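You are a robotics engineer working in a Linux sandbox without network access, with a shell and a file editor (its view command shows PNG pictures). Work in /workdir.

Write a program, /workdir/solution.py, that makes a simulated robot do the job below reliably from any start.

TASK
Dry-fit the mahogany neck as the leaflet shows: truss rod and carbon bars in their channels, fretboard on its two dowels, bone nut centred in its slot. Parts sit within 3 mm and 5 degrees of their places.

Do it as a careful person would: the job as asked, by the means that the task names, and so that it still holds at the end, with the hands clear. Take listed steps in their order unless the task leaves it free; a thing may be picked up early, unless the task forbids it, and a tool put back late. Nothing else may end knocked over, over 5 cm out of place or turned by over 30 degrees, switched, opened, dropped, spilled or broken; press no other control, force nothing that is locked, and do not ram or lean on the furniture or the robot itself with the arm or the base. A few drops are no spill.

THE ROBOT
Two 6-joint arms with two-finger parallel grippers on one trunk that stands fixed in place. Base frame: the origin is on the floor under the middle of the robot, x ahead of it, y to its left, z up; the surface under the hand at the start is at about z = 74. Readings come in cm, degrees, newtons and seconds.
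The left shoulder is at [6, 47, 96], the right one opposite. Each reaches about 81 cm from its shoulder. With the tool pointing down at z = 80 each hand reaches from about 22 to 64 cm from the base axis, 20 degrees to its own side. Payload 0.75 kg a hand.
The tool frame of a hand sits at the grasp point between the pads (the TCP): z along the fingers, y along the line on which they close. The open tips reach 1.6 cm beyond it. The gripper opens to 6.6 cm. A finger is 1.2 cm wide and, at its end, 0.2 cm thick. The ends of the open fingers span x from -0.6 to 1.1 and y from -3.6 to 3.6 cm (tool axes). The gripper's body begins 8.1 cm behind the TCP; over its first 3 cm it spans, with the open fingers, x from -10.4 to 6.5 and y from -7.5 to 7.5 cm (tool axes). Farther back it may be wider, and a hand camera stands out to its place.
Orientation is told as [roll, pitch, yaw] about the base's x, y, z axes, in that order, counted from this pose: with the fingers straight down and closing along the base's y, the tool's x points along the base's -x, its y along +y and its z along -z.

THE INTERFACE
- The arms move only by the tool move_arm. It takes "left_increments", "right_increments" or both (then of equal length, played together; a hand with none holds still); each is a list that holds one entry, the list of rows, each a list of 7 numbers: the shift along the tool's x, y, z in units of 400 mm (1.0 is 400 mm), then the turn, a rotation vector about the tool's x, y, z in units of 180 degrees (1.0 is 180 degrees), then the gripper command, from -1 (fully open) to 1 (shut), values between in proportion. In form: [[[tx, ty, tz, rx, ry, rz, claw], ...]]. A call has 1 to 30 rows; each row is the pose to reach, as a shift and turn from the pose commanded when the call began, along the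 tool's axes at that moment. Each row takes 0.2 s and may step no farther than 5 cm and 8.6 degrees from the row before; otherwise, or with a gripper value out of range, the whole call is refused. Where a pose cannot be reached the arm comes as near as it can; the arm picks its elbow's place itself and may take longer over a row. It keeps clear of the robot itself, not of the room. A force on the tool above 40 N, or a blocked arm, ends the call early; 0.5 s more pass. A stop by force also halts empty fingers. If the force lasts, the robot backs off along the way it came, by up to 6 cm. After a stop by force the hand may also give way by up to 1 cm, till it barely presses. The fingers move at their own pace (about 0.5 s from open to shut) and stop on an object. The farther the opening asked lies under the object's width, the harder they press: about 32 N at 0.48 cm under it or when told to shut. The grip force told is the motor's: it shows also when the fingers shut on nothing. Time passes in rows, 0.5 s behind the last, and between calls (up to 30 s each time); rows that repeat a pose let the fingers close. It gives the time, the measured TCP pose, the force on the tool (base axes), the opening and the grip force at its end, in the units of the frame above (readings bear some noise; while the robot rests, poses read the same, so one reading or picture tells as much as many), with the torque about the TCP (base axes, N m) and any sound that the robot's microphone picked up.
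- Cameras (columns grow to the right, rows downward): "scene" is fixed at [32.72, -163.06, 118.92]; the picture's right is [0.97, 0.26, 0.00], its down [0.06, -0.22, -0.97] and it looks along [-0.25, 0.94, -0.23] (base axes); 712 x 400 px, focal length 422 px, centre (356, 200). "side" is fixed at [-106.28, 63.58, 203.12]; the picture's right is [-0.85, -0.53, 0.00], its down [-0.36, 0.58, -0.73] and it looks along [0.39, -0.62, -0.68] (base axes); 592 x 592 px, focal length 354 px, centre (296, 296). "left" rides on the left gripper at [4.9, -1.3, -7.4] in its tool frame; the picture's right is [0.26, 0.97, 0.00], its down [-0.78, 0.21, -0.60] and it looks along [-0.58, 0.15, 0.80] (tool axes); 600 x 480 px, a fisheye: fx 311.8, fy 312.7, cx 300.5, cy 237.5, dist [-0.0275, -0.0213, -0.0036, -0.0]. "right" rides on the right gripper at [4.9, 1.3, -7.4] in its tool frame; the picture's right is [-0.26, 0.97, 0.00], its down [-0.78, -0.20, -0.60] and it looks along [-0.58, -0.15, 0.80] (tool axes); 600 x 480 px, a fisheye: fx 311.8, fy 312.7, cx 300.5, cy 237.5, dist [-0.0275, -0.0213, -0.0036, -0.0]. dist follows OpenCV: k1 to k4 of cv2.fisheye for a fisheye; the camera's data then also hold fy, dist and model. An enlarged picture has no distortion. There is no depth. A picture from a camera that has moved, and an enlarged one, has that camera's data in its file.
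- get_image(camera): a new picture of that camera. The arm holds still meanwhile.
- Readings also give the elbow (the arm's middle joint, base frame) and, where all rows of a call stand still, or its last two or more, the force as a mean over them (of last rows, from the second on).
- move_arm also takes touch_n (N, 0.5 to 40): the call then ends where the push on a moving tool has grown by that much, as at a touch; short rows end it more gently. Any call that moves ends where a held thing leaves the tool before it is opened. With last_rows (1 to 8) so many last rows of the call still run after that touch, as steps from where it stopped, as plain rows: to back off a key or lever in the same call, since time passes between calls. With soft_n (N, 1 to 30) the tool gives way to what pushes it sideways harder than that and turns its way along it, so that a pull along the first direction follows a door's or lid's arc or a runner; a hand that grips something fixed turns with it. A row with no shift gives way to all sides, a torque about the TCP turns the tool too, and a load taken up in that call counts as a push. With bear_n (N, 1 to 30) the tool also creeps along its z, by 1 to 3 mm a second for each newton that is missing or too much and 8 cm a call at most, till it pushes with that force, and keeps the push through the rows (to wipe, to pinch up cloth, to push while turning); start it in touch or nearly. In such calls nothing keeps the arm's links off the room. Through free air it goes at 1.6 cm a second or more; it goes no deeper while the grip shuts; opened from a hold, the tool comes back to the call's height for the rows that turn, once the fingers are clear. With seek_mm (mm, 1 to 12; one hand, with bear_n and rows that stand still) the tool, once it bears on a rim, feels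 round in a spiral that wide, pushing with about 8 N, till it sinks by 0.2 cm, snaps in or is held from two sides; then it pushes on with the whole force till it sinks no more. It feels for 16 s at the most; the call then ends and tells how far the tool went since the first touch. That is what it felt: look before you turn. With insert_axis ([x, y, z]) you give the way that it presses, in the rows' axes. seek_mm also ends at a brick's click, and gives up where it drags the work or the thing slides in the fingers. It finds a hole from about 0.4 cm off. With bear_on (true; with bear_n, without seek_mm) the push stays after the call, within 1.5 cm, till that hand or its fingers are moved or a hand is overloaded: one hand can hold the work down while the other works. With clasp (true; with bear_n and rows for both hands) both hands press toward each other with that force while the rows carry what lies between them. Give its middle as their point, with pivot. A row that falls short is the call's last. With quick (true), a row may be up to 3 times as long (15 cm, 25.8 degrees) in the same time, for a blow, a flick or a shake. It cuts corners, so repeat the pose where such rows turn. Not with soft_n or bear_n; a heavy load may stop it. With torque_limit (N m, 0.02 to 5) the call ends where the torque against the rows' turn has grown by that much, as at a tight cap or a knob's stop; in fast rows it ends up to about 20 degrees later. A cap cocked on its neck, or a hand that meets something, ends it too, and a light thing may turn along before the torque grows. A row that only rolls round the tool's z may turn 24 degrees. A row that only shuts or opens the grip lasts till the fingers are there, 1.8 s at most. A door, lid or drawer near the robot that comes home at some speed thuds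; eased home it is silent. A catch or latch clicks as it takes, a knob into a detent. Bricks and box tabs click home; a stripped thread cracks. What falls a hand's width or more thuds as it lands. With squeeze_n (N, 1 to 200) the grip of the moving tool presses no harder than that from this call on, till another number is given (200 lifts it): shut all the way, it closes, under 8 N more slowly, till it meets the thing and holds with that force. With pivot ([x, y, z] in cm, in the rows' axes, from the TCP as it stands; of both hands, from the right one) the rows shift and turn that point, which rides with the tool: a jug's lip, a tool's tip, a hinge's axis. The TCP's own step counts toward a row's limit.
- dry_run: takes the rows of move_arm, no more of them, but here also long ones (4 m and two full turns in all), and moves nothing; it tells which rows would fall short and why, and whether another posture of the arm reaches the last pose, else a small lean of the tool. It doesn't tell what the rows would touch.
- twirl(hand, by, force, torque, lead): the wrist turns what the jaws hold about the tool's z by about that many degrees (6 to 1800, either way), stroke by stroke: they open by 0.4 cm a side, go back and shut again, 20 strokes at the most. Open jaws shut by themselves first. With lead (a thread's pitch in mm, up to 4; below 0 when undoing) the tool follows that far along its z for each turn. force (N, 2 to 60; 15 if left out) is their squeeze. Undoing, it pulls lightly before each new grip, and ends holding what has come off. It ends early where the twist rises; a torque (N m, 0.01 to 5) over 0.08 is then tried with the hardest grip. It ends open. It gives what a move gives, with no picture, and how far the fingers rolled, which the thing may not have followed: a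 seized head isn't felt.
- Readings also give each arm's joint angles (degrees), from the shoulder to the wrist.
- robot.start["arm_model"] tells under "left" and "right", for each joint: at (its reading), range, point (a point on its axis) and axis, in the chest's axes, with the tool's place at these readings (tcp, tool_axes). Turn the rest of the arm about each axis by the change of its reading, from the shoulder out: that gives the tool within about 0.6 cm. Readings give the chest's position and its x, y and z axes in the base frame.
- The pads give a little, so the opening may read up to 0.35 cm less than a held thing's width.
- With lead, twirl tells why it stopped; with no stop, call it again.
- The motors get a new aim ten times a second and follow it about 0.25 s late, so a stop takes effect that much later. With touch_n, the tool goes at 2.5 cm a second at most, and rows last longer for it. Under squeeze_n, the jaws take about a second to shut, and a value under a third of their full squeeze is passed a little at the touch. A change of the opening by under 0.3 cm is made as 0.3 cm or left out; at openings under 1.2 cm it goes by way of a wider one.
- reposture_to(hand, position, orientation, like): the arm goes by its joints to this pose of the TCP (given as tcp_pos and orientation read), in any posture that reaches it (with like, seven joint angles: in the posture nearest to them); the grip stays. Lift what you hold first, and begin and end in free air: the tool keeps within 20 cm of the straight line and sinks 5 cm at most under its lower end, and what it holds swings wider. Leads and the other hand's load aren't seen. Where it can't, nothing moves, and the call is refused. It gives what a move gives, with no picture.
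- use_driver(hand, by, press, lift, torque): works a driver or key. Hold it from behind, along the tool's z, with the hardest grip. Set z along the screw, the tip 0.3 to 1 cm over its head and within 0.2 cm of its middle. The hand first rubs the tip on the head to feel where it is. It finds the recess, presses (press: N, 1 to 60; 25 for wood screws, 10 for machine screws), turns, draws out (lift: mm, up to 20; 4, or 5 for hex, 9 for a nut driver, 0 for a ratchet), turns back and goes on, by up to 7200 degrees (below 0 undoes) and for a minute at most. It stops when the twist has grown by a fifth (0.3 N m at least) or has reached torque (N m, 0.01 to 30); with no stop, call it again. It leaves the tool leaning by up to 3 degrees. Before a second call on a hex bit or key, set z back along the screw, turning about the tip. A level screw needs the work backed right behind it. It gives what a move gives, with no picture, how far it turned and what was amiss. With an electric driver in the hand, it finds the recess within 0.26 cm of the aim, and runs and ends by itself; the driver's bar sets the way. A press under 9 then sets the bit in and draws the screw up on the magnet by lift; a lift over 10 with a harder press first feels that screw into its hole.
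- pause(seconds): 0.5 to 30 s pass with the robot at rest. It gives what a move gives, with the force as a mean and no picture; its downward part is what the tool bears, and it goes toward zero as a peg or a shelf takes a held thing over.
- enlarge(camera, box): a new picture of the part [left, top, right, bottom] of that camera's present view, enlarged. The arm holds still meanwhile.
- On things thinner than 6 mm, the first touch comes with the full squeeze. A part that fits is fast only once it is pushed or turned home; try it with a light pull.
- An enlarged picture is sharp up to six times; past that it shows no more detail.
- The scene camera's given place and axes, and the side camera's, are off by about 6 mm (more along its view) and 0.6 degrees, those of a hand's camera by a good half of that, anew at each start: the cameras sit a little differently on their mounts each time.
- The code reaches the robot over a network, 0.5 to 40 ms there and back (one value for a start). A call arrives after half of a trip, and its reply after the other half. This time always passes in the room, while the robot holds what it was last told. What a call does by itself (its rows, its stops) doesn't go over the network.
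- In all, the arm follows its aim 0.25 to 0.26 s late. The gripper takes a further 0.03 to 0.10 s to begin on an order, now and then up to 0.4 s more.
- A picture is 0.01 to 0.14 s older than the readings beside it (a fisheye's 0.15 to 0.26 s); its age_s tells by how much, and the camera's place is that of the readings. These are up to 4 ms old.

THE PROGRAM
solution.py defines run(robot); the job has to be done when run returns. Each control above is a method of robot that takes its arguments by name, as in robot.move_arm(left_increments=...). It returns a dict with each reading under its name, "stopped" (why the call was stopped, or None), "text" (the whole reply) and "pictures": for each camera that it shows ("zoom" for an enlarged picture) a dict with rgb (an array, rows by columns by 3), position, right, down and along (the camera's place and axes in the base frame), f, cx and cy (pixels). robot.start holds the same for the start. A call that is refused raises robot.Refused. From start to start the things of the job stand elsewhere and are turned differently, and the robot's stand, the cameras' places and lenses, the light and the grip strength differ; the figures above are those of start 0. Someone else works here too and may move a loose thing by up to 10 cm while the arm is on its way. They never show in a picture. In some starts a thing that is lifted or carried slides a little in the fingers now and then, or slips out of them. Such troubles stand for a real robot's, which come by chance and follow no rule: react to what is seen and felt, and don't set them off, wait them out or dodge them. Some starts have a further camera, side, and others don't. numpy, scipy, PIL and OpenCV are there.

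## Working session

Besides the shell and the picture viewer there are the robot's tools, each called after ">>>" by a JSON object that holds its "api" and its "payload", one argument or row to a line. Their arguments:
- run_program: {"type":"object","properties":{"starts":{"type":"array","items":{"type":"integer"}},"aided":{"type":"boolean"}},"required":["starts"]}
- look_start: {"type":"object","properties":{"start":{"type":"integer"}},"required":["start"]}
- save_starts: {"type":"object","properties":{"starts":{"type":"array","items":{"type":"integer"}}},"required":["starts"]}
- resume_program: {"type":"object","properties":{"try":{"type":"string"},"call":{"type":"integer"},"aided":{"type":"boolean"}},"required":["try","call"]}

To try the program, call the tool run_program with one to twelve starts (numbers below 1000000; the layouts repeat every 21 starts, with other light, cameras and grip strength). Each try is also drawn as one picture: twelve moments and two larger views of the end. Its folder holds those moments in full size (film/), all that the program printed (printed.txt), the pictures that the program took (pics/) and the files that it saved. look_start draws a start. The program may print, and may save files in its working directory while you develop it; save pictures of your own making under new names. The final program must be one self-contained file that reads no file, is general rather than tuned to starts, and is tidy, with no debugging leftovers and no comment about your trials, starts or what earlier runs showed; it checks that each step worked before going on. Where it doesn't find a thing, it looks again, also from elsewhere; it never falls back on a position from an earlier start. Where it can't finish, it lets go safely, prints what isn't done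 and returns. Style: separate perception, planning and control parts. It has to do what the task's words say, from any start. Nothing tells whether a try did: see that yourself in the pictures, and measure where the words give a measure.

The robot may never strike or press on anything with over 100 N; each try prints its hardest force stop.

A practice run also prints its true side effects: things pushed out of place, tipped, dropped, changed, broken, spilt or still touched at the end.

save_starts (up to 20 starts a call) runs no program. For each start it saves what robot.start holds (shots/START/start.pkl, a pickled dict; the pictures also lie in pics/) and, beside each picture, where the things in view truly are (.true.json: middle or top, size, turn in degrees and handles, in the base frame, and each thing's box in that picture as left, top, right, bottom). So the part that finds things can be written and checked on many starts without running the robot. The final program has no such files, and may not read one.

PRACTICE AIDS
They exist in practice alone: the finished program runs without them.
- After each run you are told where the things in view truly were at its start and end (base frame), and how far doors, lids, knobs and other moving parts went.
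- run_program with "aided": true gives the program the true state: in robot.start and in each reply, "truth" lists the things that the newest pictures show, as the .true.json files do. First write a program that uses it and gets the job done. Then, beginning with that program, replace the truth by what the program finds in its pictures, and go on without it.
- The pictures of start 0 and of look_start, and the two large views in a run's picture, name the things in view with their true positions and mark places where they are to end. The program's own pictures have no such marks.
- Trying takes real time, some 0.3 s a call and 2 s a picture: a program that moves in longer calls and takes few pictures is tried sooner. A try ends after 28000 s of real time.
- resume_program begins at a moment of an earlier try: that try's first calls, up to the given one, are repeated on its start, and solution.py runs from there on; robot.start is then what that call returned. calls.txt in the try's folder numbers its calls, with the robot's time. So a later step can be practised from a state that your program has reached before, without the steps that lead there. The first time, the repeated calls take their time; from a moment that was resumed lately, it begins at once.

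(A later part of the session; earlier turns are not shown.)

```bash
cd /workdir; cat src/30_perception.py
```

```text
# ======================================================================================================
# Perception: fits the models' edges to pictures, and searches pictures for the neck and the parts
# ======================================================================================================
class View:
    """One picture, with its lens, its camera's place and the bodies that hide something in it.

    Its doubt is the covariance of that place, for twists about the frame's origin. The fingers are in the camera's frame.
    """

    def __init__(self, picture):
        self.picture = picture
        self.height, self.width = picture["rgb"].shape[:2]
        self.focal = picture["f"]
        self.reported = frame(picture["position"], picture["right"], picture["down"], picture["along"])
        self.place = self.reported
        self.doubt = np.zeros((6, 6))
        self.q = None
        self.fingers = []
        self.screens = []

    @property
    def eye(self):
        return origin(self.place)

    def pixels(self, points):
        local = (points - self.eye) @ self.place[:3, :3]
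        lens = self.picture
        if lens.get("model") == "fisheye":
            radius = np.maximum(norm(local[..., :2]), 1e-9)
            angle = np.arctan2(radius, local[..., 2])
            bent = angle * np.polyval([*lens["dist"][::-1], 1], np.minimum(angle, 1.2) ** 2)
            flat = local[..., :2] * (bent / radius)[..., None] * (lens["f"], lens["fy"])
        else:
            flat = local[..., :2] / np.maximum(local[..., 2:], 1e-3) * lens["f"]
        return flat + (lens["cx"] - 0.5, lens["cy"] - 0.5)

    def shows(self, points, margin=4, beyond=0.0):
        """Tells which points lie in the picture and behind no body, with no finger up to so far beyond them."""
        pixels, sight = self.pixels(points), unit(points - self.eye)
        seen = np.all((pixels > margin) & (pixels < (self.width - margin, self.height - margin)), axis=-1)
        seen &= sight @ self.place[:3, 2] > 0.55
        for finger in self.fingers:
            seen[seen] = ~finger.at(self.place).hides(self.eye, (points + beyond * sight)[seen], 0.04)
        for solid in self.screens:
            seen[seen] = ~solid.hides(self.eye, points[seen], -0.05)
        return seen

    def colours(self, pixels, blur=0.6):
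        image = cv2.GaussianBlur(self.picture["rgb"].astype(np.float32), (0, 0), blur)
        grid = pixels.reshape(len(pixels), -1, 2).astype(np.float32)
        colours = cv2.remap(image, grid, None, cv2.INTER_LINEAR, borderMode=cv2.BORDER_REPLICATE)
        return colours.reshape(*pixels.shape[:-1], 3)


def log_colour(colours):
    return np.log(colours + 15)


def placed(edges, place):
    moved = edges.copy()
    moved["point"] = carry(place, edges["point"])
    for name in ("tangent", "inward", "faces"):
        moved[name] = edges[name] @ place[:3, :3].T
    return moved


def visible_edges(view, shape, place):
    """The samples of a shape that a view should show."""
    eye = point(inverse(place), view.eye)
    edges = shape.edges[shape.edges["spacing"] * view.focal >= shape.gap * norm(shape.edges["point"] - eye)]
    sight = unit(edges["point"] - eye)
    facing = dot(edges["faces"], sight[:, None]) < 0
    edges = edges[(facing[:, 0] != facing[:, 1]) & (abs(dot(sight, edges["tangent"])) < 0.97)]
    edges = edges[view.shows(carry(place, edges["point"]), beyond=4)]
    for solid in shape.solids:
        edges = edges[~solid.hides(eye, edges["point"], -0.04)]
    return edges


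@dataclass
class Matches:
    """Model points, each with the plane through the camera and the picture edge found for it."""
    points: np.ndarray
    eyes: np.ndarray
    normals: np.ndarray
    pixel: np.ndarray
    found: np.ndarray
    crosswise: np.ndarray

    def misses(self, place):
        return dot(carry(place, self.points) - self.eyes, self.normals)

    def slopes(self, place, pivot):
        return np.hstack([self.normals, np.cross(carry(place, self.points) - pivot, self.normals)])


def match_edges(view, shape, place, reach):
    """Looks for the picture's edge within reach (cm) to either side of each visible sample."""
    local = visible_edges(view, shape, place)
    if len(local) == 0:
        return Matches(*np.zeros((3, 0, 3)), np.zeros(0), *np.zeros((2, 0), bool))
    edges = placed(local, place)
    points, sight = edges["point"], edges["point"] - view.eye
    across = unit(np.cross(sight, edges["tangent"]))
    across *= np.where(dot(across, edges["inward"]) < 0, -1, 1)[:, None]
    pixels = view.pixels(points)
    pixel = norm(sight) / view.focal
    slope = (view.pixels(points + pixel[:, None] * across) - pixels)
    span = np.clip(reach / pixel, 2.5, 60)
    step = max(0.6, span.max() / 30)
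    offsets = step * np.arange(-int(span.max() / step) - 5, int(span.max() / step) + 6)
    profile = view.colours(pixels[:, None] + offsets[:, None] * slope[:, None], max(0.6, step))
    change = gaussian_filter1d(log_colour(profile), 1.7, axis=1, order=1) * 5
    strength = np.where(edges["contrast"].any(axis=1)[:, None], dot(change, edges["contrast"][:, None]),
                        0.6 * norm(change))
    peaks = (strength >= np.roll(strength, 1, 1)) & (strength > np.roll(strength, -1, 1)) & (strength > 0.07)
    peaks &= abs(offsets) <= span[:, None]
    crosswise = abs(local["tangent"] @ shape.axis) < 0.7
    if shape.tint is not None:
        peaks[crosswise] &= maximum_filter1d(log_colour(profile[crosswise]) @ shape.tint, 7, axis=1, origin=-3) > 0.1
    merit = peaks * np.sqrt(abs(strength)) * np.exp(-(offsets / span[:, None]) ** 2)
    rows, best = np.arange(len(points))[:, None], merit.argmax(axis=1).clip(5, len(offsets) - 6)[:, None]
    window = best + np.arange(-4, 5)
    rise = gaussian_filter1d(profile, 1.0, axis=1, order=1)
    weight = np.maximum(dot(rise[rows, window], rise[rows, best]), 0) ** 2 + 1e-9
    offset = dot(weight, offsets[window]) / weight.sum(axis=1)
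    normals = unit(np.cross(sight + (offset * pixel)[:, None] * across, edges["tangent"]))
    normals *= np.sign(dot(normals, across))[:, None]
    return Matches(local["point"], np.tile(view.eye, (len(points), 1)), normals, pixel, peaks.any(axis=1), crosswise)


@dataclass
class Fit:
    """A pose, what the pictures tell about it (for twists about the pivot), and how well they bear it out."""
    place: np.ndarray
    information: np.ndarray
    support: float = 0.0
    count: int = 0
    cross_support: float = 0.0
    cross_count: int = 0

    @property
    def quality(self):
        """The share of edges that fit, lowered where the few edges across the shape's length do not."""
        return min(self.support, (self.cross_support * self.cross_count + 4) / (self.cross_count + 4) + 0.25)

    @property
    def merit(self):
        """Ranks fits to the same pictures: edges that fit count for it, the others against it."""
        return (self.support - 0.3) * self.count + 4 * (self.cross_support - 0.15) * self.cross_count


def fit_shape(views, shape, guess, doubt, reaches, pivot=None):
    """Moves a shape from its guessed pose onto the pictures' edges, searching ever nearer.

    The doubt is the guess's six standard deviations or its covariance. Each view may have its own small
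    errors: a twist, and an outline too wide or too narrow.
    """
    if not views:
        return Fit(guess, np.zeros((6, 6)))
    pivot = origin(guess) if pivot is None else pivot
    least = np.diag(spread(shape.fuzz * (0.3 + abs(guess[0, 3]) / 10), 0.001) ** 2)
    prior = block_diag(np.diag(doubt ** -2.0) if doubt.ndim == 1 else np.linalg.inv(doubt),
                       *(block_diag(np.linalg.inv(repivoted(view.doubt, pivot) + least), shape.fuzz ** -2) for view in views))
    place, errors = guess, np.zeros((len(views), 7))
    for reach in reaches:
        groups = [match_edges(view, shape, twisted(place, error[:6], pivot), reach) for view, error in zip(views, errors)]
        matches = Matches(*(np.concatenate(column) for column in zip(*(vars(group).values() for group in groups))))
        if len(matches.points) == 0:
            return Fit(guess, np.zeros((6, 6)))
        by_error = block_diag(*(np.column_stack([group.slopes(place, pivot), -np.ones(len(group.points))]) for group in groups))
        noise, cross = np.hypot(0.4 * matches.pixel, 0.012), matches.crosswise
        share = np.minimum(0.5, 40 / np.where(cross, cross.sum(), (~cross).sum()))
        for shrink in (0.6, 0.4, 0.25, 0.2):
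            misses = matches.misses(place) + by_error @ errors.ravel()
            weights = matches.found * share / (np.maximum(noise, reach * shrink) ** 2 + misses ** 2)
            slopes = np.hstack([matches.slopes(place, pivot), by_error])
            information = slopes.T @ (weights[:, None] * slopes) + prior
            pull = slopes.T @ (weights * misses) + prior @ np.r_[twist_between(guess, place, pivot), errors.ravel()]
            step = -np.linalg.solve(information, pull)
            place, errors = twisted(place, step[:6], pivot), errors + step[6:].reshape(-1, 7)
    close = matches.found & (abs(matches.misses(place) + by_error @ errors.ravel()) < 3 * noise)
    return Fit(place, np.linalg.inv(np.linalg.inv(information)[:6, :6]) - prior[:6, :6], close.mean(), len(close),
               close[cross].sum() / max(cross.sum(), 1), cross.sum())


def fit_board(views, guess):
    """Fits the fretboard as it lies level or, if that is clearly better, as it leans on something."""
    level = fit_shape(views, BOARD, guess, BOARD_KIND.doubt, narrowing(0.4))
    leaning = fit_shape(views, BOARD, level.place, spread(0.3, (4, 8, 1)), narrowing(0.9))
    return leaning if leaning.quality > level.quality + 0.08 else level


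def narrowing(reach):
    """Search widths that shrink from the given one."""
    return [*np.geomspace(reach, 0.06, int(np.log(reach / 0.06) / 0.5) + 2), 0.06]


def plane_grid(xs, ys, z, cell):
    x, y = np.meshgrid(np.arange(*xs, cell), np.arange(*ys, cell), indexing="ij")
    return np.stack([x, y, np.full_like(x, z)], axis=-1)


def search_neck(view, guess, shift, yaws, pitches, cell):
    """Correlates the neck's edges with a picture laid flat; returns the neck's pose as that view has it."""
    eye, camera = point(inverse(guess), view.eye), view.place
    view.place = inverse(guess) @ camera
    edges = NECK.edges[NECK.edges["spacing"] >= cell]
    facing = dot(edges["faces"], (edges["point"] - eye)[:, None]) < 0
    edges = edges[(facing[:, 0] != facing[:, 1]) & ~NECK.solids[1].hides(eye, edges["point"], -0.04)]
    flat = eye + (edges["point"] - eye) * ((NECK_TOP - eye[2]) / (edges["point"][:, 2:] - eye[2]))
    low, high = flat.min(axis=0)[:2] - cell, flat.max(axis=0)[:2] + cell
    template = np.zeros((*np.ceil((high - low) / cell).astype(int), 2), np.float32)
    np.add.at(template, tuple(np.round((flat[:, :2] - low) / cell).astype(int).T),
              unit(edges["inward"][:, :2]) * (1, 3) * np.sign(edges["contrast"][:, :1]))
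    grid = plane_grid((low[0] - shift, high[0] + shift), (low[1] - shift, high[1] + shift), NECK_TOP, cell)
    clear = finger_free(view).astype(np.float32)
    start, best = view.place, (-np.inf, None)
    for yaw, pitch in itertools.product(yaws, pitches):
        view.place = twisted(start, (0, 0, 0, pitch * DEG, 0, yaw * DEG), eye)
        pixels = view.pixels(grid).astype(np.float32)
        light = cv2.GaussianBlur(log_colour(view.colours(pixels)) @ np.float32(LIGHT), (0, 0), 1.2)
        slope = np.stack(np.gradient(light), axis=-1)
        slope *= (cv2.remap(clear, pixels, None, cv2.INTER_NEAREST) / (norm(slope) + 0.03))[..., None]
        _, score, _, corner = cv2.minMaxLoc(cv2.matchTemplate(slope, template, cv2.TM_CCORR))
        if score > best[0]:
            best = score, shifted(view.place, (shift - corner[1] * cell, shift - corner[0] * cell, 0))
    view.place = camera
    return camera @ inverse(best[1])


def finger_free(view):
    """A mask of the picture that is 0 on the hand's own fingers and at the dark rim of the lens."""
    dark = (cv2.GaussianBlur(view.picture["rgb"], (0, 0), 1.5).max(axis=2) < 80).astype(np.uint8)
    disc = cv2.getStructuringElement(cv2.MORPH_ELLIPSE, (19, 19))
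    large = cv2.dilate(cv2.morphologyEx(dark, cv2.MORPH_OPEN, disc), disc) & dark
    return 1 - cv2.dilate(large, np.ones((9, 9), np.uint8))


def ramp(values, low, high):
    return np.clip((values - low) / (high - low), 0, 1)


def on_bench(points, margin):
    return (points[..., 0] > BENCH_X[0] + margin) & (points[..., 1] < BENCH_Y[1] - margin)


def colour_classes(view):
    """How black, azure, white and brown each pixel is, judged against the bench's wood; None if that is not seen.

    Black is what is much darker than its near surroundings, which holds in shade and in glare alike.
    """
    bench = plane_grid((BENCH_X[0] + 1, 16), (BENCH_Y[0] + 1, BENCH_Y[1] - 1), 0, 0.7).reshape(-1, 3)
    bench = bench[view.shows(bench)]
    if len(bench) < 60:
        return None
    wood = np.median(log_colour(view.colours(view.pixels(bench)[None]))[0], axis=0)
    colour = log_colour(cv2.GaussianBlur(view.picture["rgb"].astype(np.float32), (0, 0), 0.7)) - np.float32(wood)
    light, cool = colour[..., 0], colour[..., 2] - colour[..., 0]
    dip = cv2.morphologyEx(light, cv2.MORPH_BLACKHAT, np.ones((int(0.03 * view.focal) * 2 + 1,) * 2))
    neutral = ramp(cool, 0.95, 0.75)
    return np.stack([ramp(dip, 0.3, 0.65) * ramp(cool, -0.1, 0.08) * neutral, ramp(cool, 0.7, 1.0),
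                     ramp(cool, 0.1, 0.24) * ramp(light, -0.6, -0.4) * neutral, ramp(cool, -0.06, -0.18)], axis=-1)


class Chart:
    """The space just above the bench in cells, each with the share of views that see a colour there."""
    CELL, LEVEL = 0.2, 0.4
    LOW, HIGH = np.array([-25, -40, 0.2]), np.array([27, 38, 5.1])

    def __init__(self, views, sticks=()):
        """The sticks, given by their two ends, are left out of every picture."""
        coarse = plane_grid(*np.transpose([self.LOW[:2] + 0.5, self.HIGH[:2]]), 0, 1.0)
        self.levels = np.arange(self.LOW[2], self.HIGH[2], self.LEVEL)
        size = (5 * coarse.shape[1], 5 * coarse.shape[0])
        sums = np.zeros((len(self.levels), *size[::-1], 4), np.float32)
        self.cover = np.zeros(sums.shape[:-1], np.float32)
        for view in views:
            classes, clear = colour_classes(view), finger_free(view).astype(np.float32)
            for spot in (spot for ends in sticks for spot in np.linspace(*ends, 90)):
                if unit(spot - view.eye) @ view.place[:3, 2] > 0.5:
                    radius = 0.62 * view.focal / ((spot - view.eye) @ view.place[:3, 2]) + 1.5
                    cv2.circle(clear, view.pixels(spot).round().astype(int).tolist(), int(radius), 0, -1)
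            for level, z in enumerate(self.levels if classes is not None else ()):
                points = coarse + z * Z
                weight = ramp(norm(points - view.eye) ** 2 / view.focal / (view.eye[2] - z), 0.26, 0.12)
                weight *= on_bench(view.eye + (points - view.eye) * view.eye[2] / (view.eye[2] - z), 0.4)
                weight[weight > 0] *= view.shows(points[weight > 0])
                pixels = cv2.resize(view.pixels(points).astype(np.float32), size)
                weight = cv2.resize(weight.astype(np.float32), size) * cv2.remap(clear, pixels, None, cv2.INTER_NEAREST)
                sums[level] += cv2.remap(classes.astype(np.float32), pixels, None, cv2.INTER_LINEAR) * weight[..., None]
                self.cover[level] += weight
        self.shares = sums / (self.cover[..., None] + 0.6)

    def scores(self, stance, places):
        """How well the colours bear out a shape in one of its stances, at each of many poses."""
        attitude, marks = stance
        cells = (carry(places, marks[:, :3] @ attitude) - self.LOW) / (self.CELL, self.CELL, self.LEVEL) - (0.5, 0.5, 0)
        index = [cells[..., 2].clip(0), cells[..., 0], cells[..., 1], np.broadcast_to(marks[:, 3], cells.shape[:-1])]
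        return map_coordinates(self.shares, index, order=1) @ marks[:, 4]

    def score(self, shape, place):
        """The best score at a pose, or just above it for a shape that is sunk into the neck."""
        return max(self.scores(stance, shifted(place, np.outer((0, 0.5), Z))).max() for stance in shape.stances)

    def peaks(self, flat, marks, yaws, count):
        """The best (x, y, yaw) for probes on a flattened chart."""
        best, best_yaw = np.full(flat.shape[:2], -1.0), np.zeros(flat.shape[:2])
        for yaw in yaws:
            cells = np.round((marks[:, :3] @ turn(yaw, Z).T)[:, :2] / self.CELL).astype(int)
            half, score = abs(cells).max(axis=0), 0
            for colour in np.unique(marks[:, 3]):
                kernel, chosen = np.zeros(2 * half + 1, np.float32), marks[:, 3] == colour
                np.add.at(kernel, tuple((cells[chosen] + half).T), marks[chosen, 4])
                score = score + cv2.filter2D(flat[..., int(colour)], -1, kernel, borderType=cv2.BORDER_CONSTANT)
            best_yaw[score > best] = yaw
            best = np.maximum(best, score)
        cells = np.argwhere(best == maximum_filter(best, 7))
        cells = cells[np.argsort(-best[tuple(cells.T)])[:count]]
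        return [(*(self.LOW[:2] + (cell + 0.5) * self.CELL), best_yaw[tuple(cell)]) for cell in cells]

    def search(self, shape, yaws, tilts, count, solids):
        """Likely poses of a shape among the solids, as (score, pose), the best first."""
        found = []
        for attitude, marks in shape.stances:
            heights = marks[marks[:, 4] > 0, 2] - (shape.corners @ attitude.T)[:, 2].min()
            layers = uniform_filter1d(self.shares, 1 + round(np.ptp(heights) / self.LEVEL), axis=0)
            flats = layers.max(axis=0), layers[abs(self.levels - heights.mean() - 0.1).argmin()]
            for x, y, yaw in (peak for flat in flats for peak in self.peaks(flat, marks, yaws * DEG, count)):
                turned = turn(yaw, Z) @ turn(np.array(tilts) * DEG, X) @ attitude
                lowest = carry(pose(rotation=turned), shape.corners)[..., 2].min(axis=-1)
                lifts = np.arange(0, NECK_TOP + 0.7, 0.1)[:, None] - lowest
                places = pose((x, y, 0) + lifts[..., None] * Z, turned).reshape(-1, 4, 4)
                scores = self.scores((attitude, marks), places)
                possible = (i for i in np.argsort(-scores)[:30] if can_lie(shape, places[i], solids))
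                found += [(scores[i], places[i]) for i in itertools.islice(possible, 1)]
        found.sort(key=lambda entry: -entry[0])
        corners = [carry(place, shape.corners) for _, place in found]
        return [entry for i, entry in enumerate(found) if all(norm(corners[i] - better).max() > 0.35 for better in corners[:i])]

    def erase(self, solid):
        """Forgets the colours under and around a solid."""
        cells = plane_grid(*np.transpose([self.LOW[:2] + self.CELL / 2, self.HIGH[:2]]), self.LOW[2], self.CELL)
        self.shares[:, solid.distance(cells) < 1] = 0

    def leaflet(self):
        """The leaflet as an obstacle, from the large white patch behind the neck; None if there is none."""
        white = (self.shares[0, ..., WHITE] > 0.45).astype(np.uint8)
        white[:int((8 - self.LOW[0]) / self.CELL)] = 0
        count, labels, boxes, _ = cv2.connectedComponentsWithStats(cv2.morphologyEx(white, cv2.MORPH_OPEN, np.ones((7, 7))))
        if count < 2 or boxes[1:, cv2.CC_STAT_WIDTH].max() * self.CELL < 15:
            return None
        patch = labels == 1 + boxes[1:, cv2.CC_STAT_WIDTH].argmax()
        columns = np.flatnonzero(patch.any(axis=0))
        xs, ys = (self.LOW[:2] + np.column_stack([patch.argmax(axis=0)[columns], columns]) * self.CELL).T
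        slope, offset = siegelslopes(xs, ys)
        return leaflet_solid(np.array([(offset + slope * y, y, 0) for y in ys[[0, -1]]]))


def can_lie(shape, place, solids):
    """Tells whether a shape sticks in no solid. A small one has to touch one, while a long one may lie on unknown props."""
    gap = clearance(carry(place, shape.wires), [BENCH, *solids])
    return gap > -0.35 and (gap < 0.3 or shape.size.max() > 10) and clearance(origin(place), solids) > 0


def black_share(views, points):
    """The share of the points that are not seen to be coloured: on average over the sharp views, and in all of them at once."""
    seen, coloured = [], []
    for view in views:
        colour = log_colour(view.colours(view.pixels(points)[None]))[0]
        seen.append(view.shows(points, beyond=4) & (norm(points - view.eye) < 0.06 * view.focal))
        coloured.append(seen[-1] & (abs(colour[:, 2] - colour[:, 0]) > 0.33))
    return 1 - np.sum(coloured) / np.sum(seen) if np.any(seen) else 0.0, 1 - np.any(coloured, axis=0).mean()


def lies_flush(views, goal, within):
    """Tells whether a carbon bar fills its channel with neither end higher than so much.

    Its edges are no guide there, since they cannot be told from the many other edges along the neck.
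    """
    top = BAR.size[2] / 2
    for ys in (np.arange(-17, -8.0, 0.5), np.arange(17, 8.0, -0.5)):
        face, above = (carry(goal, list(itertools.product(xs, ys, [z]))) for xs, z in (([0], top), ((-0.18, 0.18), top + within)))
        if black_share(views, face)[0] < 0.6 or black_share(views, above)[1] > 0.7:
            return False
    return True


def near_views(views, shape, place, count=12):
    """The views that show a shape most sharply."""
    points = carry(place, shape.wires[::max(1, len(shape.wires) // 40)])
    worth = [view.shows(points).mean() * view.focal / norm(view.eye - origin(place)) for view in views]
    return [views[i] for i in np.argsort(worth)[::-1][:count] if worth[i] > 0]
```

```bash
cd /workdir; cat src/50_planning.py
```

```text
# ======================================================================================================
# Planning: postures, clearances, routes, viewpoints and grasps
# ======================================================================================================
FINGER_POINTS = np.vstack([FINGER[0].wires(0.3), FINGER[1].wires(1.2)])
PALM_POINTS = np.vstack([solid.wires(2.0) for solid in (*PALM, LENS_HOUSING)])


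def strain(q):
    """How awkward postures are: about 0 if easy, infinite if out of range or near a singularity."""
    q = q / DEG
    margins = np.stack([100 - abs(q[..., 0]), 68.2 - q[..., 1], q[..., 1] + 40, q[..., 2] - 24, 155 - q[..., 2],
                        120 - abs(q[..., 3]), q[..., 4] - 16, 118 - q[..., 4], 165 - abs(q[..., 5])], axis=-1)
    return np.where(margins.min(axis=-1) > 0, np.exp(-np.maximum(margins, 0) / 6).sum(axis=-1), np.inf)


def gripper_solids(tool, opening):
    return [solid.at(tool) for solid in (*finger_solids(opening), *PALM, LENS_HOUSING)]


def finger_points(opening):
    return np.vstack([carry(place, FINGER_POINTS) for place in finger_places(opening)])


def arm_balls(linkage, q):
    """Balls that enclose an arm: centres in the base frame, and radii."""
    tool, joints, _ = linkage.chain(q)
    links = [joints[..., a, :] * (1 - t) + joints[..., a + 1, :] * t for a in (1, 2) for t in (0.25, 0.5, 0.75, 1)]
    hand = carry(tool, [(0, 0, -15), (0, 4.5, -9.5), (0, -4.5, -9.5), (-7.5, 0, -12), (4, 0, -9), (0, 0, -3)])
    return np.concatenate([np.stack(links, axis=-2), hand], axis=-2), np.r_[[4.5] * 8, 5, 4.5, 4.5, 4, 3.5, 5.5]


def arm_gap(hand, q, other, other_q):
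    (mine, radii), (theirs, _) = arm_balls(hand.linkage, q), arm_balls(other.linkage, other_q)
    return (norm(mine[..., None, :] - theirs) - radii[:, None] - radii).min(axis=(-1, -2))


def home_posture(hand):
    return hand.linkage.inverse(pose((26, 0.85 * hand.linkage.shoulder[1], 100), turn(np.pi, Y)))


def joint_steps(start, end):
    count = int(np.ceil(np.max(abs(end - start) / (np.array([3, 3, 4, 6, 6, 7]) * DEG)))) + 1
    return np.linspace(start, end, count + 1)[1:]


def plan_route(hand, goal, solids, other):
    """Joint readings that lead up, across and down to a tool pose, as low as is safe; None if there are none."""
    start, joints = hand.tool, hand.calibration.joints
    body = np.vstack([finger_points(hand.opening)[::3], PALM_POINTS])
    if hand.held:
        wires = carry(hand.held.hold, hand.held.shape.wires[::3])
        body = np.vstack([body, wires, wires - hand.held.overhang * start[2, :3]])
    slight = norm(twist_between(start, goal, origin(start))[3:]) < 50 * DEG
    for height in (0, 5.5, 7, 9, 12, 16):
        top, over = (shifted(end, Z * max(0, height - carry(end, body)[:, 2].min())) for end in (start, goal))
        if slight:
            across = joints(between(top, over, 3, 6 * DEG))
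        else:
            across = joint_steps(joints(top), joints(over))
        if not np.isfinite(strain(across)).all():
            across = joint_steps(joints(top), joints(over))
        if clearance(carry(hand.calibration.tool(across), body), [BENCH, *solids]) < 1.8:
            continue
        path = np.vstack([joints(between(start, top, 1.2, DEG)), across, joints(between(over, goal, 1.2, DEG))])
        gaps = arm_gap(hand, path, other, other.q)
        if np.isfinite(strain(path[len(path) // 2:])).all() and gaps.min() > min(3.0, gaps[0] - 0.5):
            return path
    return None


def sight_information(camera, shape, place, screens):
    """What a sharp picture of this camera would tell about a shape's pose, leaving aside its apparent size."""
    eye, edges = origin(camera), placed(shape.edges[shape.edges["spacing"] > 0.03 * min(shape.size.max(), 20)], place)
    facing = dot(edges["faces"], (edges["point"] - eye)[:, None]) < 0
    edges = edges[(facing[:, 0] != facing[:, 1]) & (unit(edges["point"] - eye) @ camera[:3, 2] > 0.75)]
    for solid in screens:
        edges = edges[~solid.hides(eye, edges["point"], -0.05)]
    sight = edges["point"] - eye
    across = np.cross(unit(sight), edges["tangent"])
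    slopes = np.column_stack([across, np.cross(edges["point"] - origin(place), across), np.sign(dot(across, edges["inward"]))])
    slopes /= np.hypot(0.08, 0.004 * norm(sight))[:, None]
    full = slopes.T @ slopes
    return full[:6, :6] - np.outer(full[6, :6], full[6, :6]) / (full[6, 6] + shape.fuzz ** -2)


def viewpoints(hand, spot, solids, other, other_postures):
    """Safe tool poses that show a spot clear of the fingers: (eye, tool pose, effort) for each eye."""
    sights = np.array([turn(around * DEG, Z) @ turn(-up * DEG, Y) @ X
                       for up in (28, 40, 54, 70, 84) for around in range(0, 360, 24 if up < 60 else 60)])
    eyes = np.vstack([spot + distance * sights for distance in (20, 27, 36, 47)])
    ahead = unit(spot - eyes)
    level = unit(np.cross(ahead, Z))
    upright = np.stack([np.cross(level, ahead), level, ahead], axis=-1)
    rotations = upright[:, None] @ turn(np.arange(8) * np.pi / 4, Z) @ turn(14 * DEG, Y)
    tools = pose(eyes[:, None] - rotations @ origin(hand.mount), rotations)
    q = hand.calibration.joints(tools, rounds=0)
    effort = 2 * strain(q) + 0.15 * norm(q - hand.q) + 0.3 * abs(q[..., 3])
    landmarks = carry(inverse(tools), [(0, y, NECK_TOP) for y in (-31, -26, -18, -8, 2, 10, 15, 22, 29)])
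    shown = unit(landmarks - origin(hand.mount)) @ hand.mount[:3, 2] > 0.72
    for finger in finger_solids(FULL_OPENING):
        shown &= ~finger.hides(origin(hand.mount), landmarks, 0.2)
    effort += 0.25 * (~shown).sum(axis=-1)
    for other_q in other_postures:
        effort[arm_gap(hand, q, other, other_q) < 6] = np.inf
    body, found = np.vstack([finger_points(FULL_OPENING)[::12], PALM_POINTS[::3]]), []
    for eye, choices, efforts in zip(eyes, tools, effort):
        tool = choices[efforts.argmin()]
        points = carry(tool, body)
        if efforts.min() < 5 and points[:, 2].min() > 9 and clearance(points, solids) > 2.9:
            found.append((eye, tool, efforts.min()))
    return found


def best_viewpoints(observer, worker, shape, place, marks, slack, solids):
    """Two rankings of tool poses, whose best together best make up for what the worker's camera cannot tell.

    The observer turns to the first of the marks, and all of them are to be found within their slack.
    """
    marks = carry(place, marks)
    screens = [solid for solid in solids if solid.distance(marks).min() < 10] + gripper_solids(worker.tool, worker.opening)
    known = 0.5 * sight_information(worker.tool @ worker.mount, shape, place, screens) + np.diag(spread(0.3, 4) ** -2)
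    options = viewpoints(observer, marks[0], solids, worker, [worker.q])
    if not options:
        return []
    eyes, tools, efforts = map(np.array, zip(*options))
    gains = np.array([sight_information(tool @ observer.mount, shape, place, screens) for tool in tools])
    slopes = point_slopes(marks - origin(place)) / np.ravel(slack)[:, None]
    errors = np.einsum("ij,abji->ab", slopes.T @ slopes, np.linalg.inv(known + gains + gains[:, None]))
    efforts += norm(eyes - marks[0]) / 15
    costs = 4 * np.log(errors) + efforts + efforts[:, None] + 1.5 * dot(*np.broadcast_arrays(
        unit(eyes - marks[0]), unit(eyes - marks[0])[:, None])) ** 2
    pair = sorted(np.unravel_index(costs.argmin(), costs.shape), key=lambda i: -norm(origin(tools[i] - observer.tool)))
    return [tools[np.argsort(costs[partner])[:5]] for partner in pair]


def open_width(width):
    return min(FULL_OPENING, width + 1.0)


def roomy_width(tool, width, solids):
    """An opening that keeps the fingers as far from a part as from what is around it."""
    for opening in (min(FULL_OPENING, width + 2 * gap) for gap in (1.4, 1.1, 0.8)):
        fingers = carry(tool, finger_points(opening))
        if clearance(fingers, solids) > (opening - width) / 3 and clearance(fingers, [BENCH]) > 0:
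            return opening
    return open_width(width)


def way_out(tool):
    """The steepest way up along which the pads keep their distance from what lies between them."""
    return unit(Z - tool[2, 1] * tool[:3, 1])


def finger_room(tool, width, solids):
    """The fingers' least distance from the solids between gripping and letting go. Open ones may brush the bench."""
    shut, opened = (carry(tool, finger_points(opening)) for opening in (width, open_width(width)))
    return min(clearance(shut, [BENCH, *solids]), clearance(opened, solids), clearance(opened, [BENCH]) + 0.2)


def crowding(tool, width, solids, least):
    """A cost for gripping or letting go at a pose; infinite if the hand has no room there."""
    room, above = finger_room(tool, width, solids), shifted(tool, 2.4 * way_out(tool))
    if room < least or finger_room(above, width, solids) < 0.7 or clearance(carry(tool, PALM_POINTS), [BENCH, *solids]) < 1:
        return np.inf
    return 0.1 / (max(room, 0) + 0.1)


@dataclass
class Transfer:
    """A way to bring a part elsewhere: the hand, the grasp, and the part's equivalent poses that go with it."""
    cost: float = np.inf
    hand: object = None
    grasp: np.ndarray = None
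    start: np.ndarray = None
    goal: np.ndarray = None


def plan_transfer(hands, kind, start, goal, solids, seat, limit=25.0):
    """The cheapest grasp that both takes a part from its start and sinks it far enough into its goal."""
    best, raised = Transfer(limit), max(seat - (0.1 if kind.long else 0.18), 0.05) * Z
    grasps = kind.grasps if seat else np.concatenate([kind.grasps, *kind.rough_grasps])
    for hand in hands:
        ends = []
        for place, lift in ((start, 0 * Z), (goal, raised)):
            places = place @ kind.symmetries
            tools = shifted(places @ grasps["tool"][:, None], lift)
            costs = np.full(tools.shape[:2], np.inf)
            steep = tools[..., 2, 2] < -0.52
            costs[steep] = strain(hand.calibration.joints(tools[steep], rounds=1)) + (1 + tools[steep][:, 2, 2])
            ends.append((places, tools, costs))
        bounds = grasps["cost"] + ends[0][2].min(axis=1) + ends[1][2].min(axis=1)
        for index in np.argsort(bounds)[:250]:
            if bounds[index] >= best.cost:
                break
            grasp, chosen = grasps[index], []
            total = grasp["cost"]
            for (places, tools, costs), least in zip(ends, (0.06, 0.02)):
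                cheapest = np.inf, None
                for variant in np.argsort(costs[index]):
                    if total + costs[index, variant] < best.cost and costs[index, variant] < cheapest[0]:
                        cost = costs[index, variant] + crowding(tools[index, variant], grasp["width"], solids, least)
                        cheapest = min(cheapest, (cost, places[variant]), key=lambda entry: entry[0])
                total += cheapest[0]
                chosen.append(cheapest[1])
            if total < best.cost:
                best = Transfer(total, hand, grasp, *chosen)
    return best if best.hand else Transfer()


def release_height(tool, width, solids, most):
    """How far above its pose at the goal the tool has to stop, so that the fingers touch nothing."""
    heights = np.arange(0, most + 0.3, 0.03)
    return next((height for height in heights if finger_room(shifted(tool, height * Z), width, solids) > 0.03), np.inf)


def fingertip_poses(spots, headings):
    """Tool poses with the tips' lower corner at one of the spots, and the pads closing along x turned by a heading."""
    leans = np.array([turn(heading * DEG, Z) @ POINTING_DOWN @ turn(pitch * DEG, Y)
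                      for heading in headings for pitch in signed(15, 22, 30, 40, 48, 54)])
    corners = TIP - np.outer(np.sign(np.round(leans[:, 2, 0], 3)), X) * np.ptp(TIP_X) / 2
    return np.concatenate([pose(spot - dot(leans, corners[:, None]), leans) for spot in spots])


def plan_touch(hands, tools, opening, solids, room=-1.0, onward=0 * Z):
    """The hand and the one of the tool poses that suit each other best, with room to go onward by a shift."""
    costs = np.array([strain(hand.calibration.joints(tools, rounds=1)) for hand in hands]) + 8 * (1 + tools[:, 2, 2])
    for hand, index in zip(*np.unravel_index(np.argsort(costs, axis=None)[:np.isfinite(costs).sum()], costs.shape)):
        ends = shifted(tools[index], np.outer((0, 1), onward))
        fingers, palms = carry(ends, finger_points(opening)), carry(ends, PALM_POINTS).reshape(-1, 3)
        if min(clearance(fingers[0], solids), clearance(fingers[1], NECK.solids)) > room:
            if clearance(palms, [BENCH, *solids]) > 1:
                return hands[hand], tools[index]
    raise OutOfReach("no hand can reach there")


def free_travel(tool, opening, way, solids):
    """How far the fingers can go along a way before they meet one of the solids."""
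    fingers = carry(tool, finger_points(opening))
    return next((step for step in np.arange(0, 2, 0.05) if clearance(fingers + step * way, solids) < 0), 0.0)


class Swing:
    """Turns about the far cross bar of the fretboard's rest, which take the near one toward a shoulder.

    With a drift, the whole also goes lengthwise toward that shoulder, by that share of the distance.
    """
    OPENING = 3.0

    def __init__(self, rest, shoulder, drift=0.0):
        self.drift = drift
        self.way, self.along = (axis * np.sign(axis @ (shoulder - origin(rest))) for axis in rest[:3, :2].T)
        self.pivot, self.end = (origin(rest) + side * BOARD_SPAN * self.along for side in (-1, 1))

    def __call__(self, place, distance):
        twist = np.r_[self.drift * self.along, np.cross(self.along, self.way) / (2 * BOARD_SPAN)]
        return twisted(place, distance * twist, self.pivot)

    def room(self, points, most, solids):
        """How far the near cross bar can go before one of the points comes close to a solid."""
        clear = (clearance(carry(self(pose(), distance), points), solids) > 0.2 for distance in np.arange(0.1, most, 0.1))
        return 0.1 * len(list(itertools.takewhile(bool, clear)))

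    def plan_pull(self, hands, solids, distance):
        """The hand, and its pose before the end of the near cross bar, for a pull by a distance."""
        heading = np.arctan2(self.along[1], self.along[0]) / DEG
        tools = fingertip_poses([self.end + (BOARD_REST.size[0] / 2 + 0.8) * self.way + 0.45 * Z], (heading, heading + 180))
        return plan_touch(hands, tools, self.OPENING, solids, 0.15, (distance - 0.6) * self.way + distance * self.drift * self.along)

    def longest_pull(self, hands, solids, most):
        """How far a hand has room to pull."""
        for distance in np.arange(most, 0.5, -0.3):
            with suppress(OutOfReach):
                self.plan_pull(hands, solids, distance)
                return distance
        return 0.0


def heaving_poses(place):
    """Poses that take the fretboard's heel up and round its other end till its middle is over the neck, then down on that."""
    x, y, z = point(place, (0, BOARD_LENGTH / 2, -0.3))
    start, end = np.arctan2(-place[0, 1], place[1, 1]), -np.arcsin(2 * x / BOARD_LENGTH)
    stages = (0, 3, max(0, z - 0.5)), (0.15, 8.5, 0), (1, 17, 0), (1, 0, NECK_TOP + 0.1)
    return [pose((x, y, height), turn(start + share * (end - start), Z) @ turn(-pitch * DEG, X)) @ pose((0, -BOARD_LENGTH / 2, 0.3))
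            for share, pitch, height in stages]


def raking_room(place, way, solids):
    """How far the fretboard can slide along a way, up to 3 cm, without running into a solid."""
    wires, steps = carry(place, BOARD.wires), np.arange(0, 3.1, 0.25)
    least = min(0, clearance(wires, solids)) - 0.1
    return max(itertools.takewhile(lambda step: clearance(wires + step * way, solids) > least, steps))


def righting_moves(rod_rest):
    """Pairs of poses for the truss rod on its rest: on its side, and rolled nearly upright onto a flat stretch."""
    places = {x: rod_rest @ pose((x, 0, ROD_REST.size[2] + 0.45), UPRIGHT if rod_rest[1, 1] > 0 else HALF_TURN)
              for x in (-4.2, -2.3, 2.3, 4.2)}
    return [(start, places[x] @ pose(rotation=turn(roll * DEG, Y)))
            for start in places.values() for x in (-2.3, 2.3) for roll in (-74, 74)]


def fetching_cost(hands, kind, start, solids):
    """How hard it is to bring a part to its goal, at once or by way of a relay."""
    goal = kind.goals[0]
    direct = plan_transfer(hands, kind, start, goal, solids, kind.seat, kind.ease).cost
    return min(direct, plan_transfer(hands, kind, start, shifted(goal, 6 * Z), solids, 0).cost + 1)


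def plan_swing(hands, hand, rest, board, solids, rakes, pulled):
    """The swing toward a hand that makes the fretboard easiest to fetch, how far it goes, and how far the rest goes along.

    If none is enough, the fretboard's heel is brought as near as can be, and out beyond the end of the jig.
    """
    shoulder = point(hand.calibration.mounting(), hand.linkage.shoulder)
    swing, wires = Swing(rest, shoulder), carry(board, BOARD.wires)
    offsets = (carry(board, np.outer((-BOARD_SPAN, BOARD_SPAN), Y)) - origin(rest)) @ swing.way
    both = np.vstack([wires, carry(shifted(rest, 0.7 * swing.way), BOARD_REST.wires)])
    raking = swing.room(wires, 3.8 - offsets.clip(0).sum(), solids)
    pulling = swing.room(both, (7.5 - pulled) * (offsets[0] < 0.4), solids)
    pulling = swing.longest_pull(hands, solids + BOARD_REST.solids_at(rest) + BOARD.solids_at(board), pulling)
    options = [(0.0, 0.0, 0.0), *((0.3 + 0.3 * rakes, share * raking, 0.0) for share in (1, 0.7)),
               *((0.8, share * pulling, share * pulling) for share in (1, 0.8))]
    costs = [effort + fetching_cost(hands, BOARD_KIND, swing(board, distance), solids + BOARD_REST.solids_at(swing(rest, along)))
             for effort, distance, along in options]
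    if np.isfinite(min(costs)):
        return swing, *options[np.argmin(costs)][1:]
    if pulling < 1.5:
        return swing, raking, 0.0
    drifting = (Swing(rest, shoulder, drift / pulling) for drift in (1.8, 1.5, 1.2, 0.9, 0.6))
    roomy = (other for other in drifting if clearance(carry(other(board, pulling), BOARD.wires), solids) > 0.55)
    return next(roomy, swing), pulling, pulling


def is_free(shape, place, solids, room):
    points = np.vstack([shape.wires * (share, 1, 1) for share in (0.2, 0.6, 1)])
    return clearance(carry(shifted(place, 0.15 * Z), points), solids) > room


def resting_places(part, rod_rest, solids, attitude=UPRIGHT):
    """Free places near the robot where a part can be put down, the likeliest first."""
    shape, places = part.shape, []
    height = -(shape.corners @ attitude[2]).min()
    if not part.kind.long:
        spots = sorted(itertools.product(range(-20, -7, 3), range(-28, 29, 4)), key=lambda spot: abs(spot[1] - 12))
        places = [pose((*spot, height), turn(yaw * DEG, Z) @ attitude) for spot in spots for yaw in (90, 45, 135, 0)]
    elif rod_rest is not None:
        rotation = UPRIGHT if rod_rest[1, 1] > 0 else HALF_TURN
        places = [rod_rest @ pose((x, y, ROD_REST.size[2] + height), rotation) for y in signed(4) for x in signed(2.5, 1.3)]
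    free = (place for place in places if is_free(shape, place, solids, 0.1 if part.kind.long else 2.5))
    return list(itertools.islice(free, 40))


def flush_hold(hold, shape):
    """A part's pose in the tool frame once the pads have tipped it flush with them."""
    normal, foot = hold[:3, abs(hold[1, :3]).argmax()], point(hold, -Z * shape.size[2] / 2)
    return twisted(hold, np.r_[0 * Z, np.cross(normal, Y) * np.sign(normal[1])], foot)


def canted(hand, place, foot):
    """A pose for the held part, rolled about its foot no more than the arm needs."""
    part = hand.held
    cants = np.array(part.kind.cants) * DEG
    places = twisted(place, np.outer(cants, np.r_[0 * Z, place[:3, 1]]), foot)
    return places[(strain(hand.calibration.joints(places @ inverse(part.hold))) + (cants / 0.14) ** 2).argmin()]


def entry_pose(hand, goal, marks, onward):
    """Where the held part is offered to its goal."""
    kind, lead = hand.held.kind, point(goal, marks[0])
    shift, lean = kind.seat * Z - kind.backoff * onward, np.cross(Z, unit(lead - point(goal, marks[1]))) * kind.lean * DEG
    return canted(hand, twisted(goal, np.r_[shift, lean], lead), lead + shift)


def easiest_pose(hand, place, solids):
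    """Of the held part's equivalent poses at a place, the one that suits the hand best; None if none does."""
    part = hand.held
    places = place @ part.kind.symmetries
    tools = places @ inverse(part.hold)
    costs = strain(hand.calibration.joints(tools)) + [crowding(tool, part.width, solids, -0.3) for tool in tools]
    return places[costs.argmin()] if np.isfinite(costs.min()) else None


def wiggle(across, depth, radius=0.3):
    """Shifts that rock a part down in a way that dies out: to and fro across a groove, or else in circles."""
    shares = np.arange(1, 25) / 24
    sway = (turn(6 * np.pi * shares, Z) @ X) * (across if any(across) else 1)
    return radius * sway * np.minimum(1, np.minimum(6 * shares, 3 * (1 - shares)))[:, None] - np.outer(shares, depth * Z)


def feeling(across, attempt):
    """Where to offer a long part beside its seat, and the shifts that then take it in: down, with a wiggle or with a rub."""
    down = np.outer(np.arange(1, 5) * 0.1, -Z)
    if not any(across):
        return 0 * Z, np.vstack([down[:3], down[2] + wiggle(across, 0.35, 0.3 + 0.06 * (attempt % 3))])
    if attempt % 3 == 0:
        return 0 * Z, np.outer(np.arange(1, 8) * 0.1, -Z)
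    across, shares = np.array(across, float), np.arange(1, 13) / 12
    over = down[-1] + np.outer(shares, 0.8 * across - 0.3 * Z)
    return -0.15 * across, np.vstack([down, over, over[-1] - np.outer(shares[2::3], 0.55 * across + 0.1 * Z)])


def scatter(across, attempt):
    """Where to offer a small part beside its seat: at first right on it, then a little off in ever new directions."""
    return 0.07 * min(1, attempt / 2) * (turn(2.4 * attempt, Z) @ Y) * (across if any(across) else 1)
```

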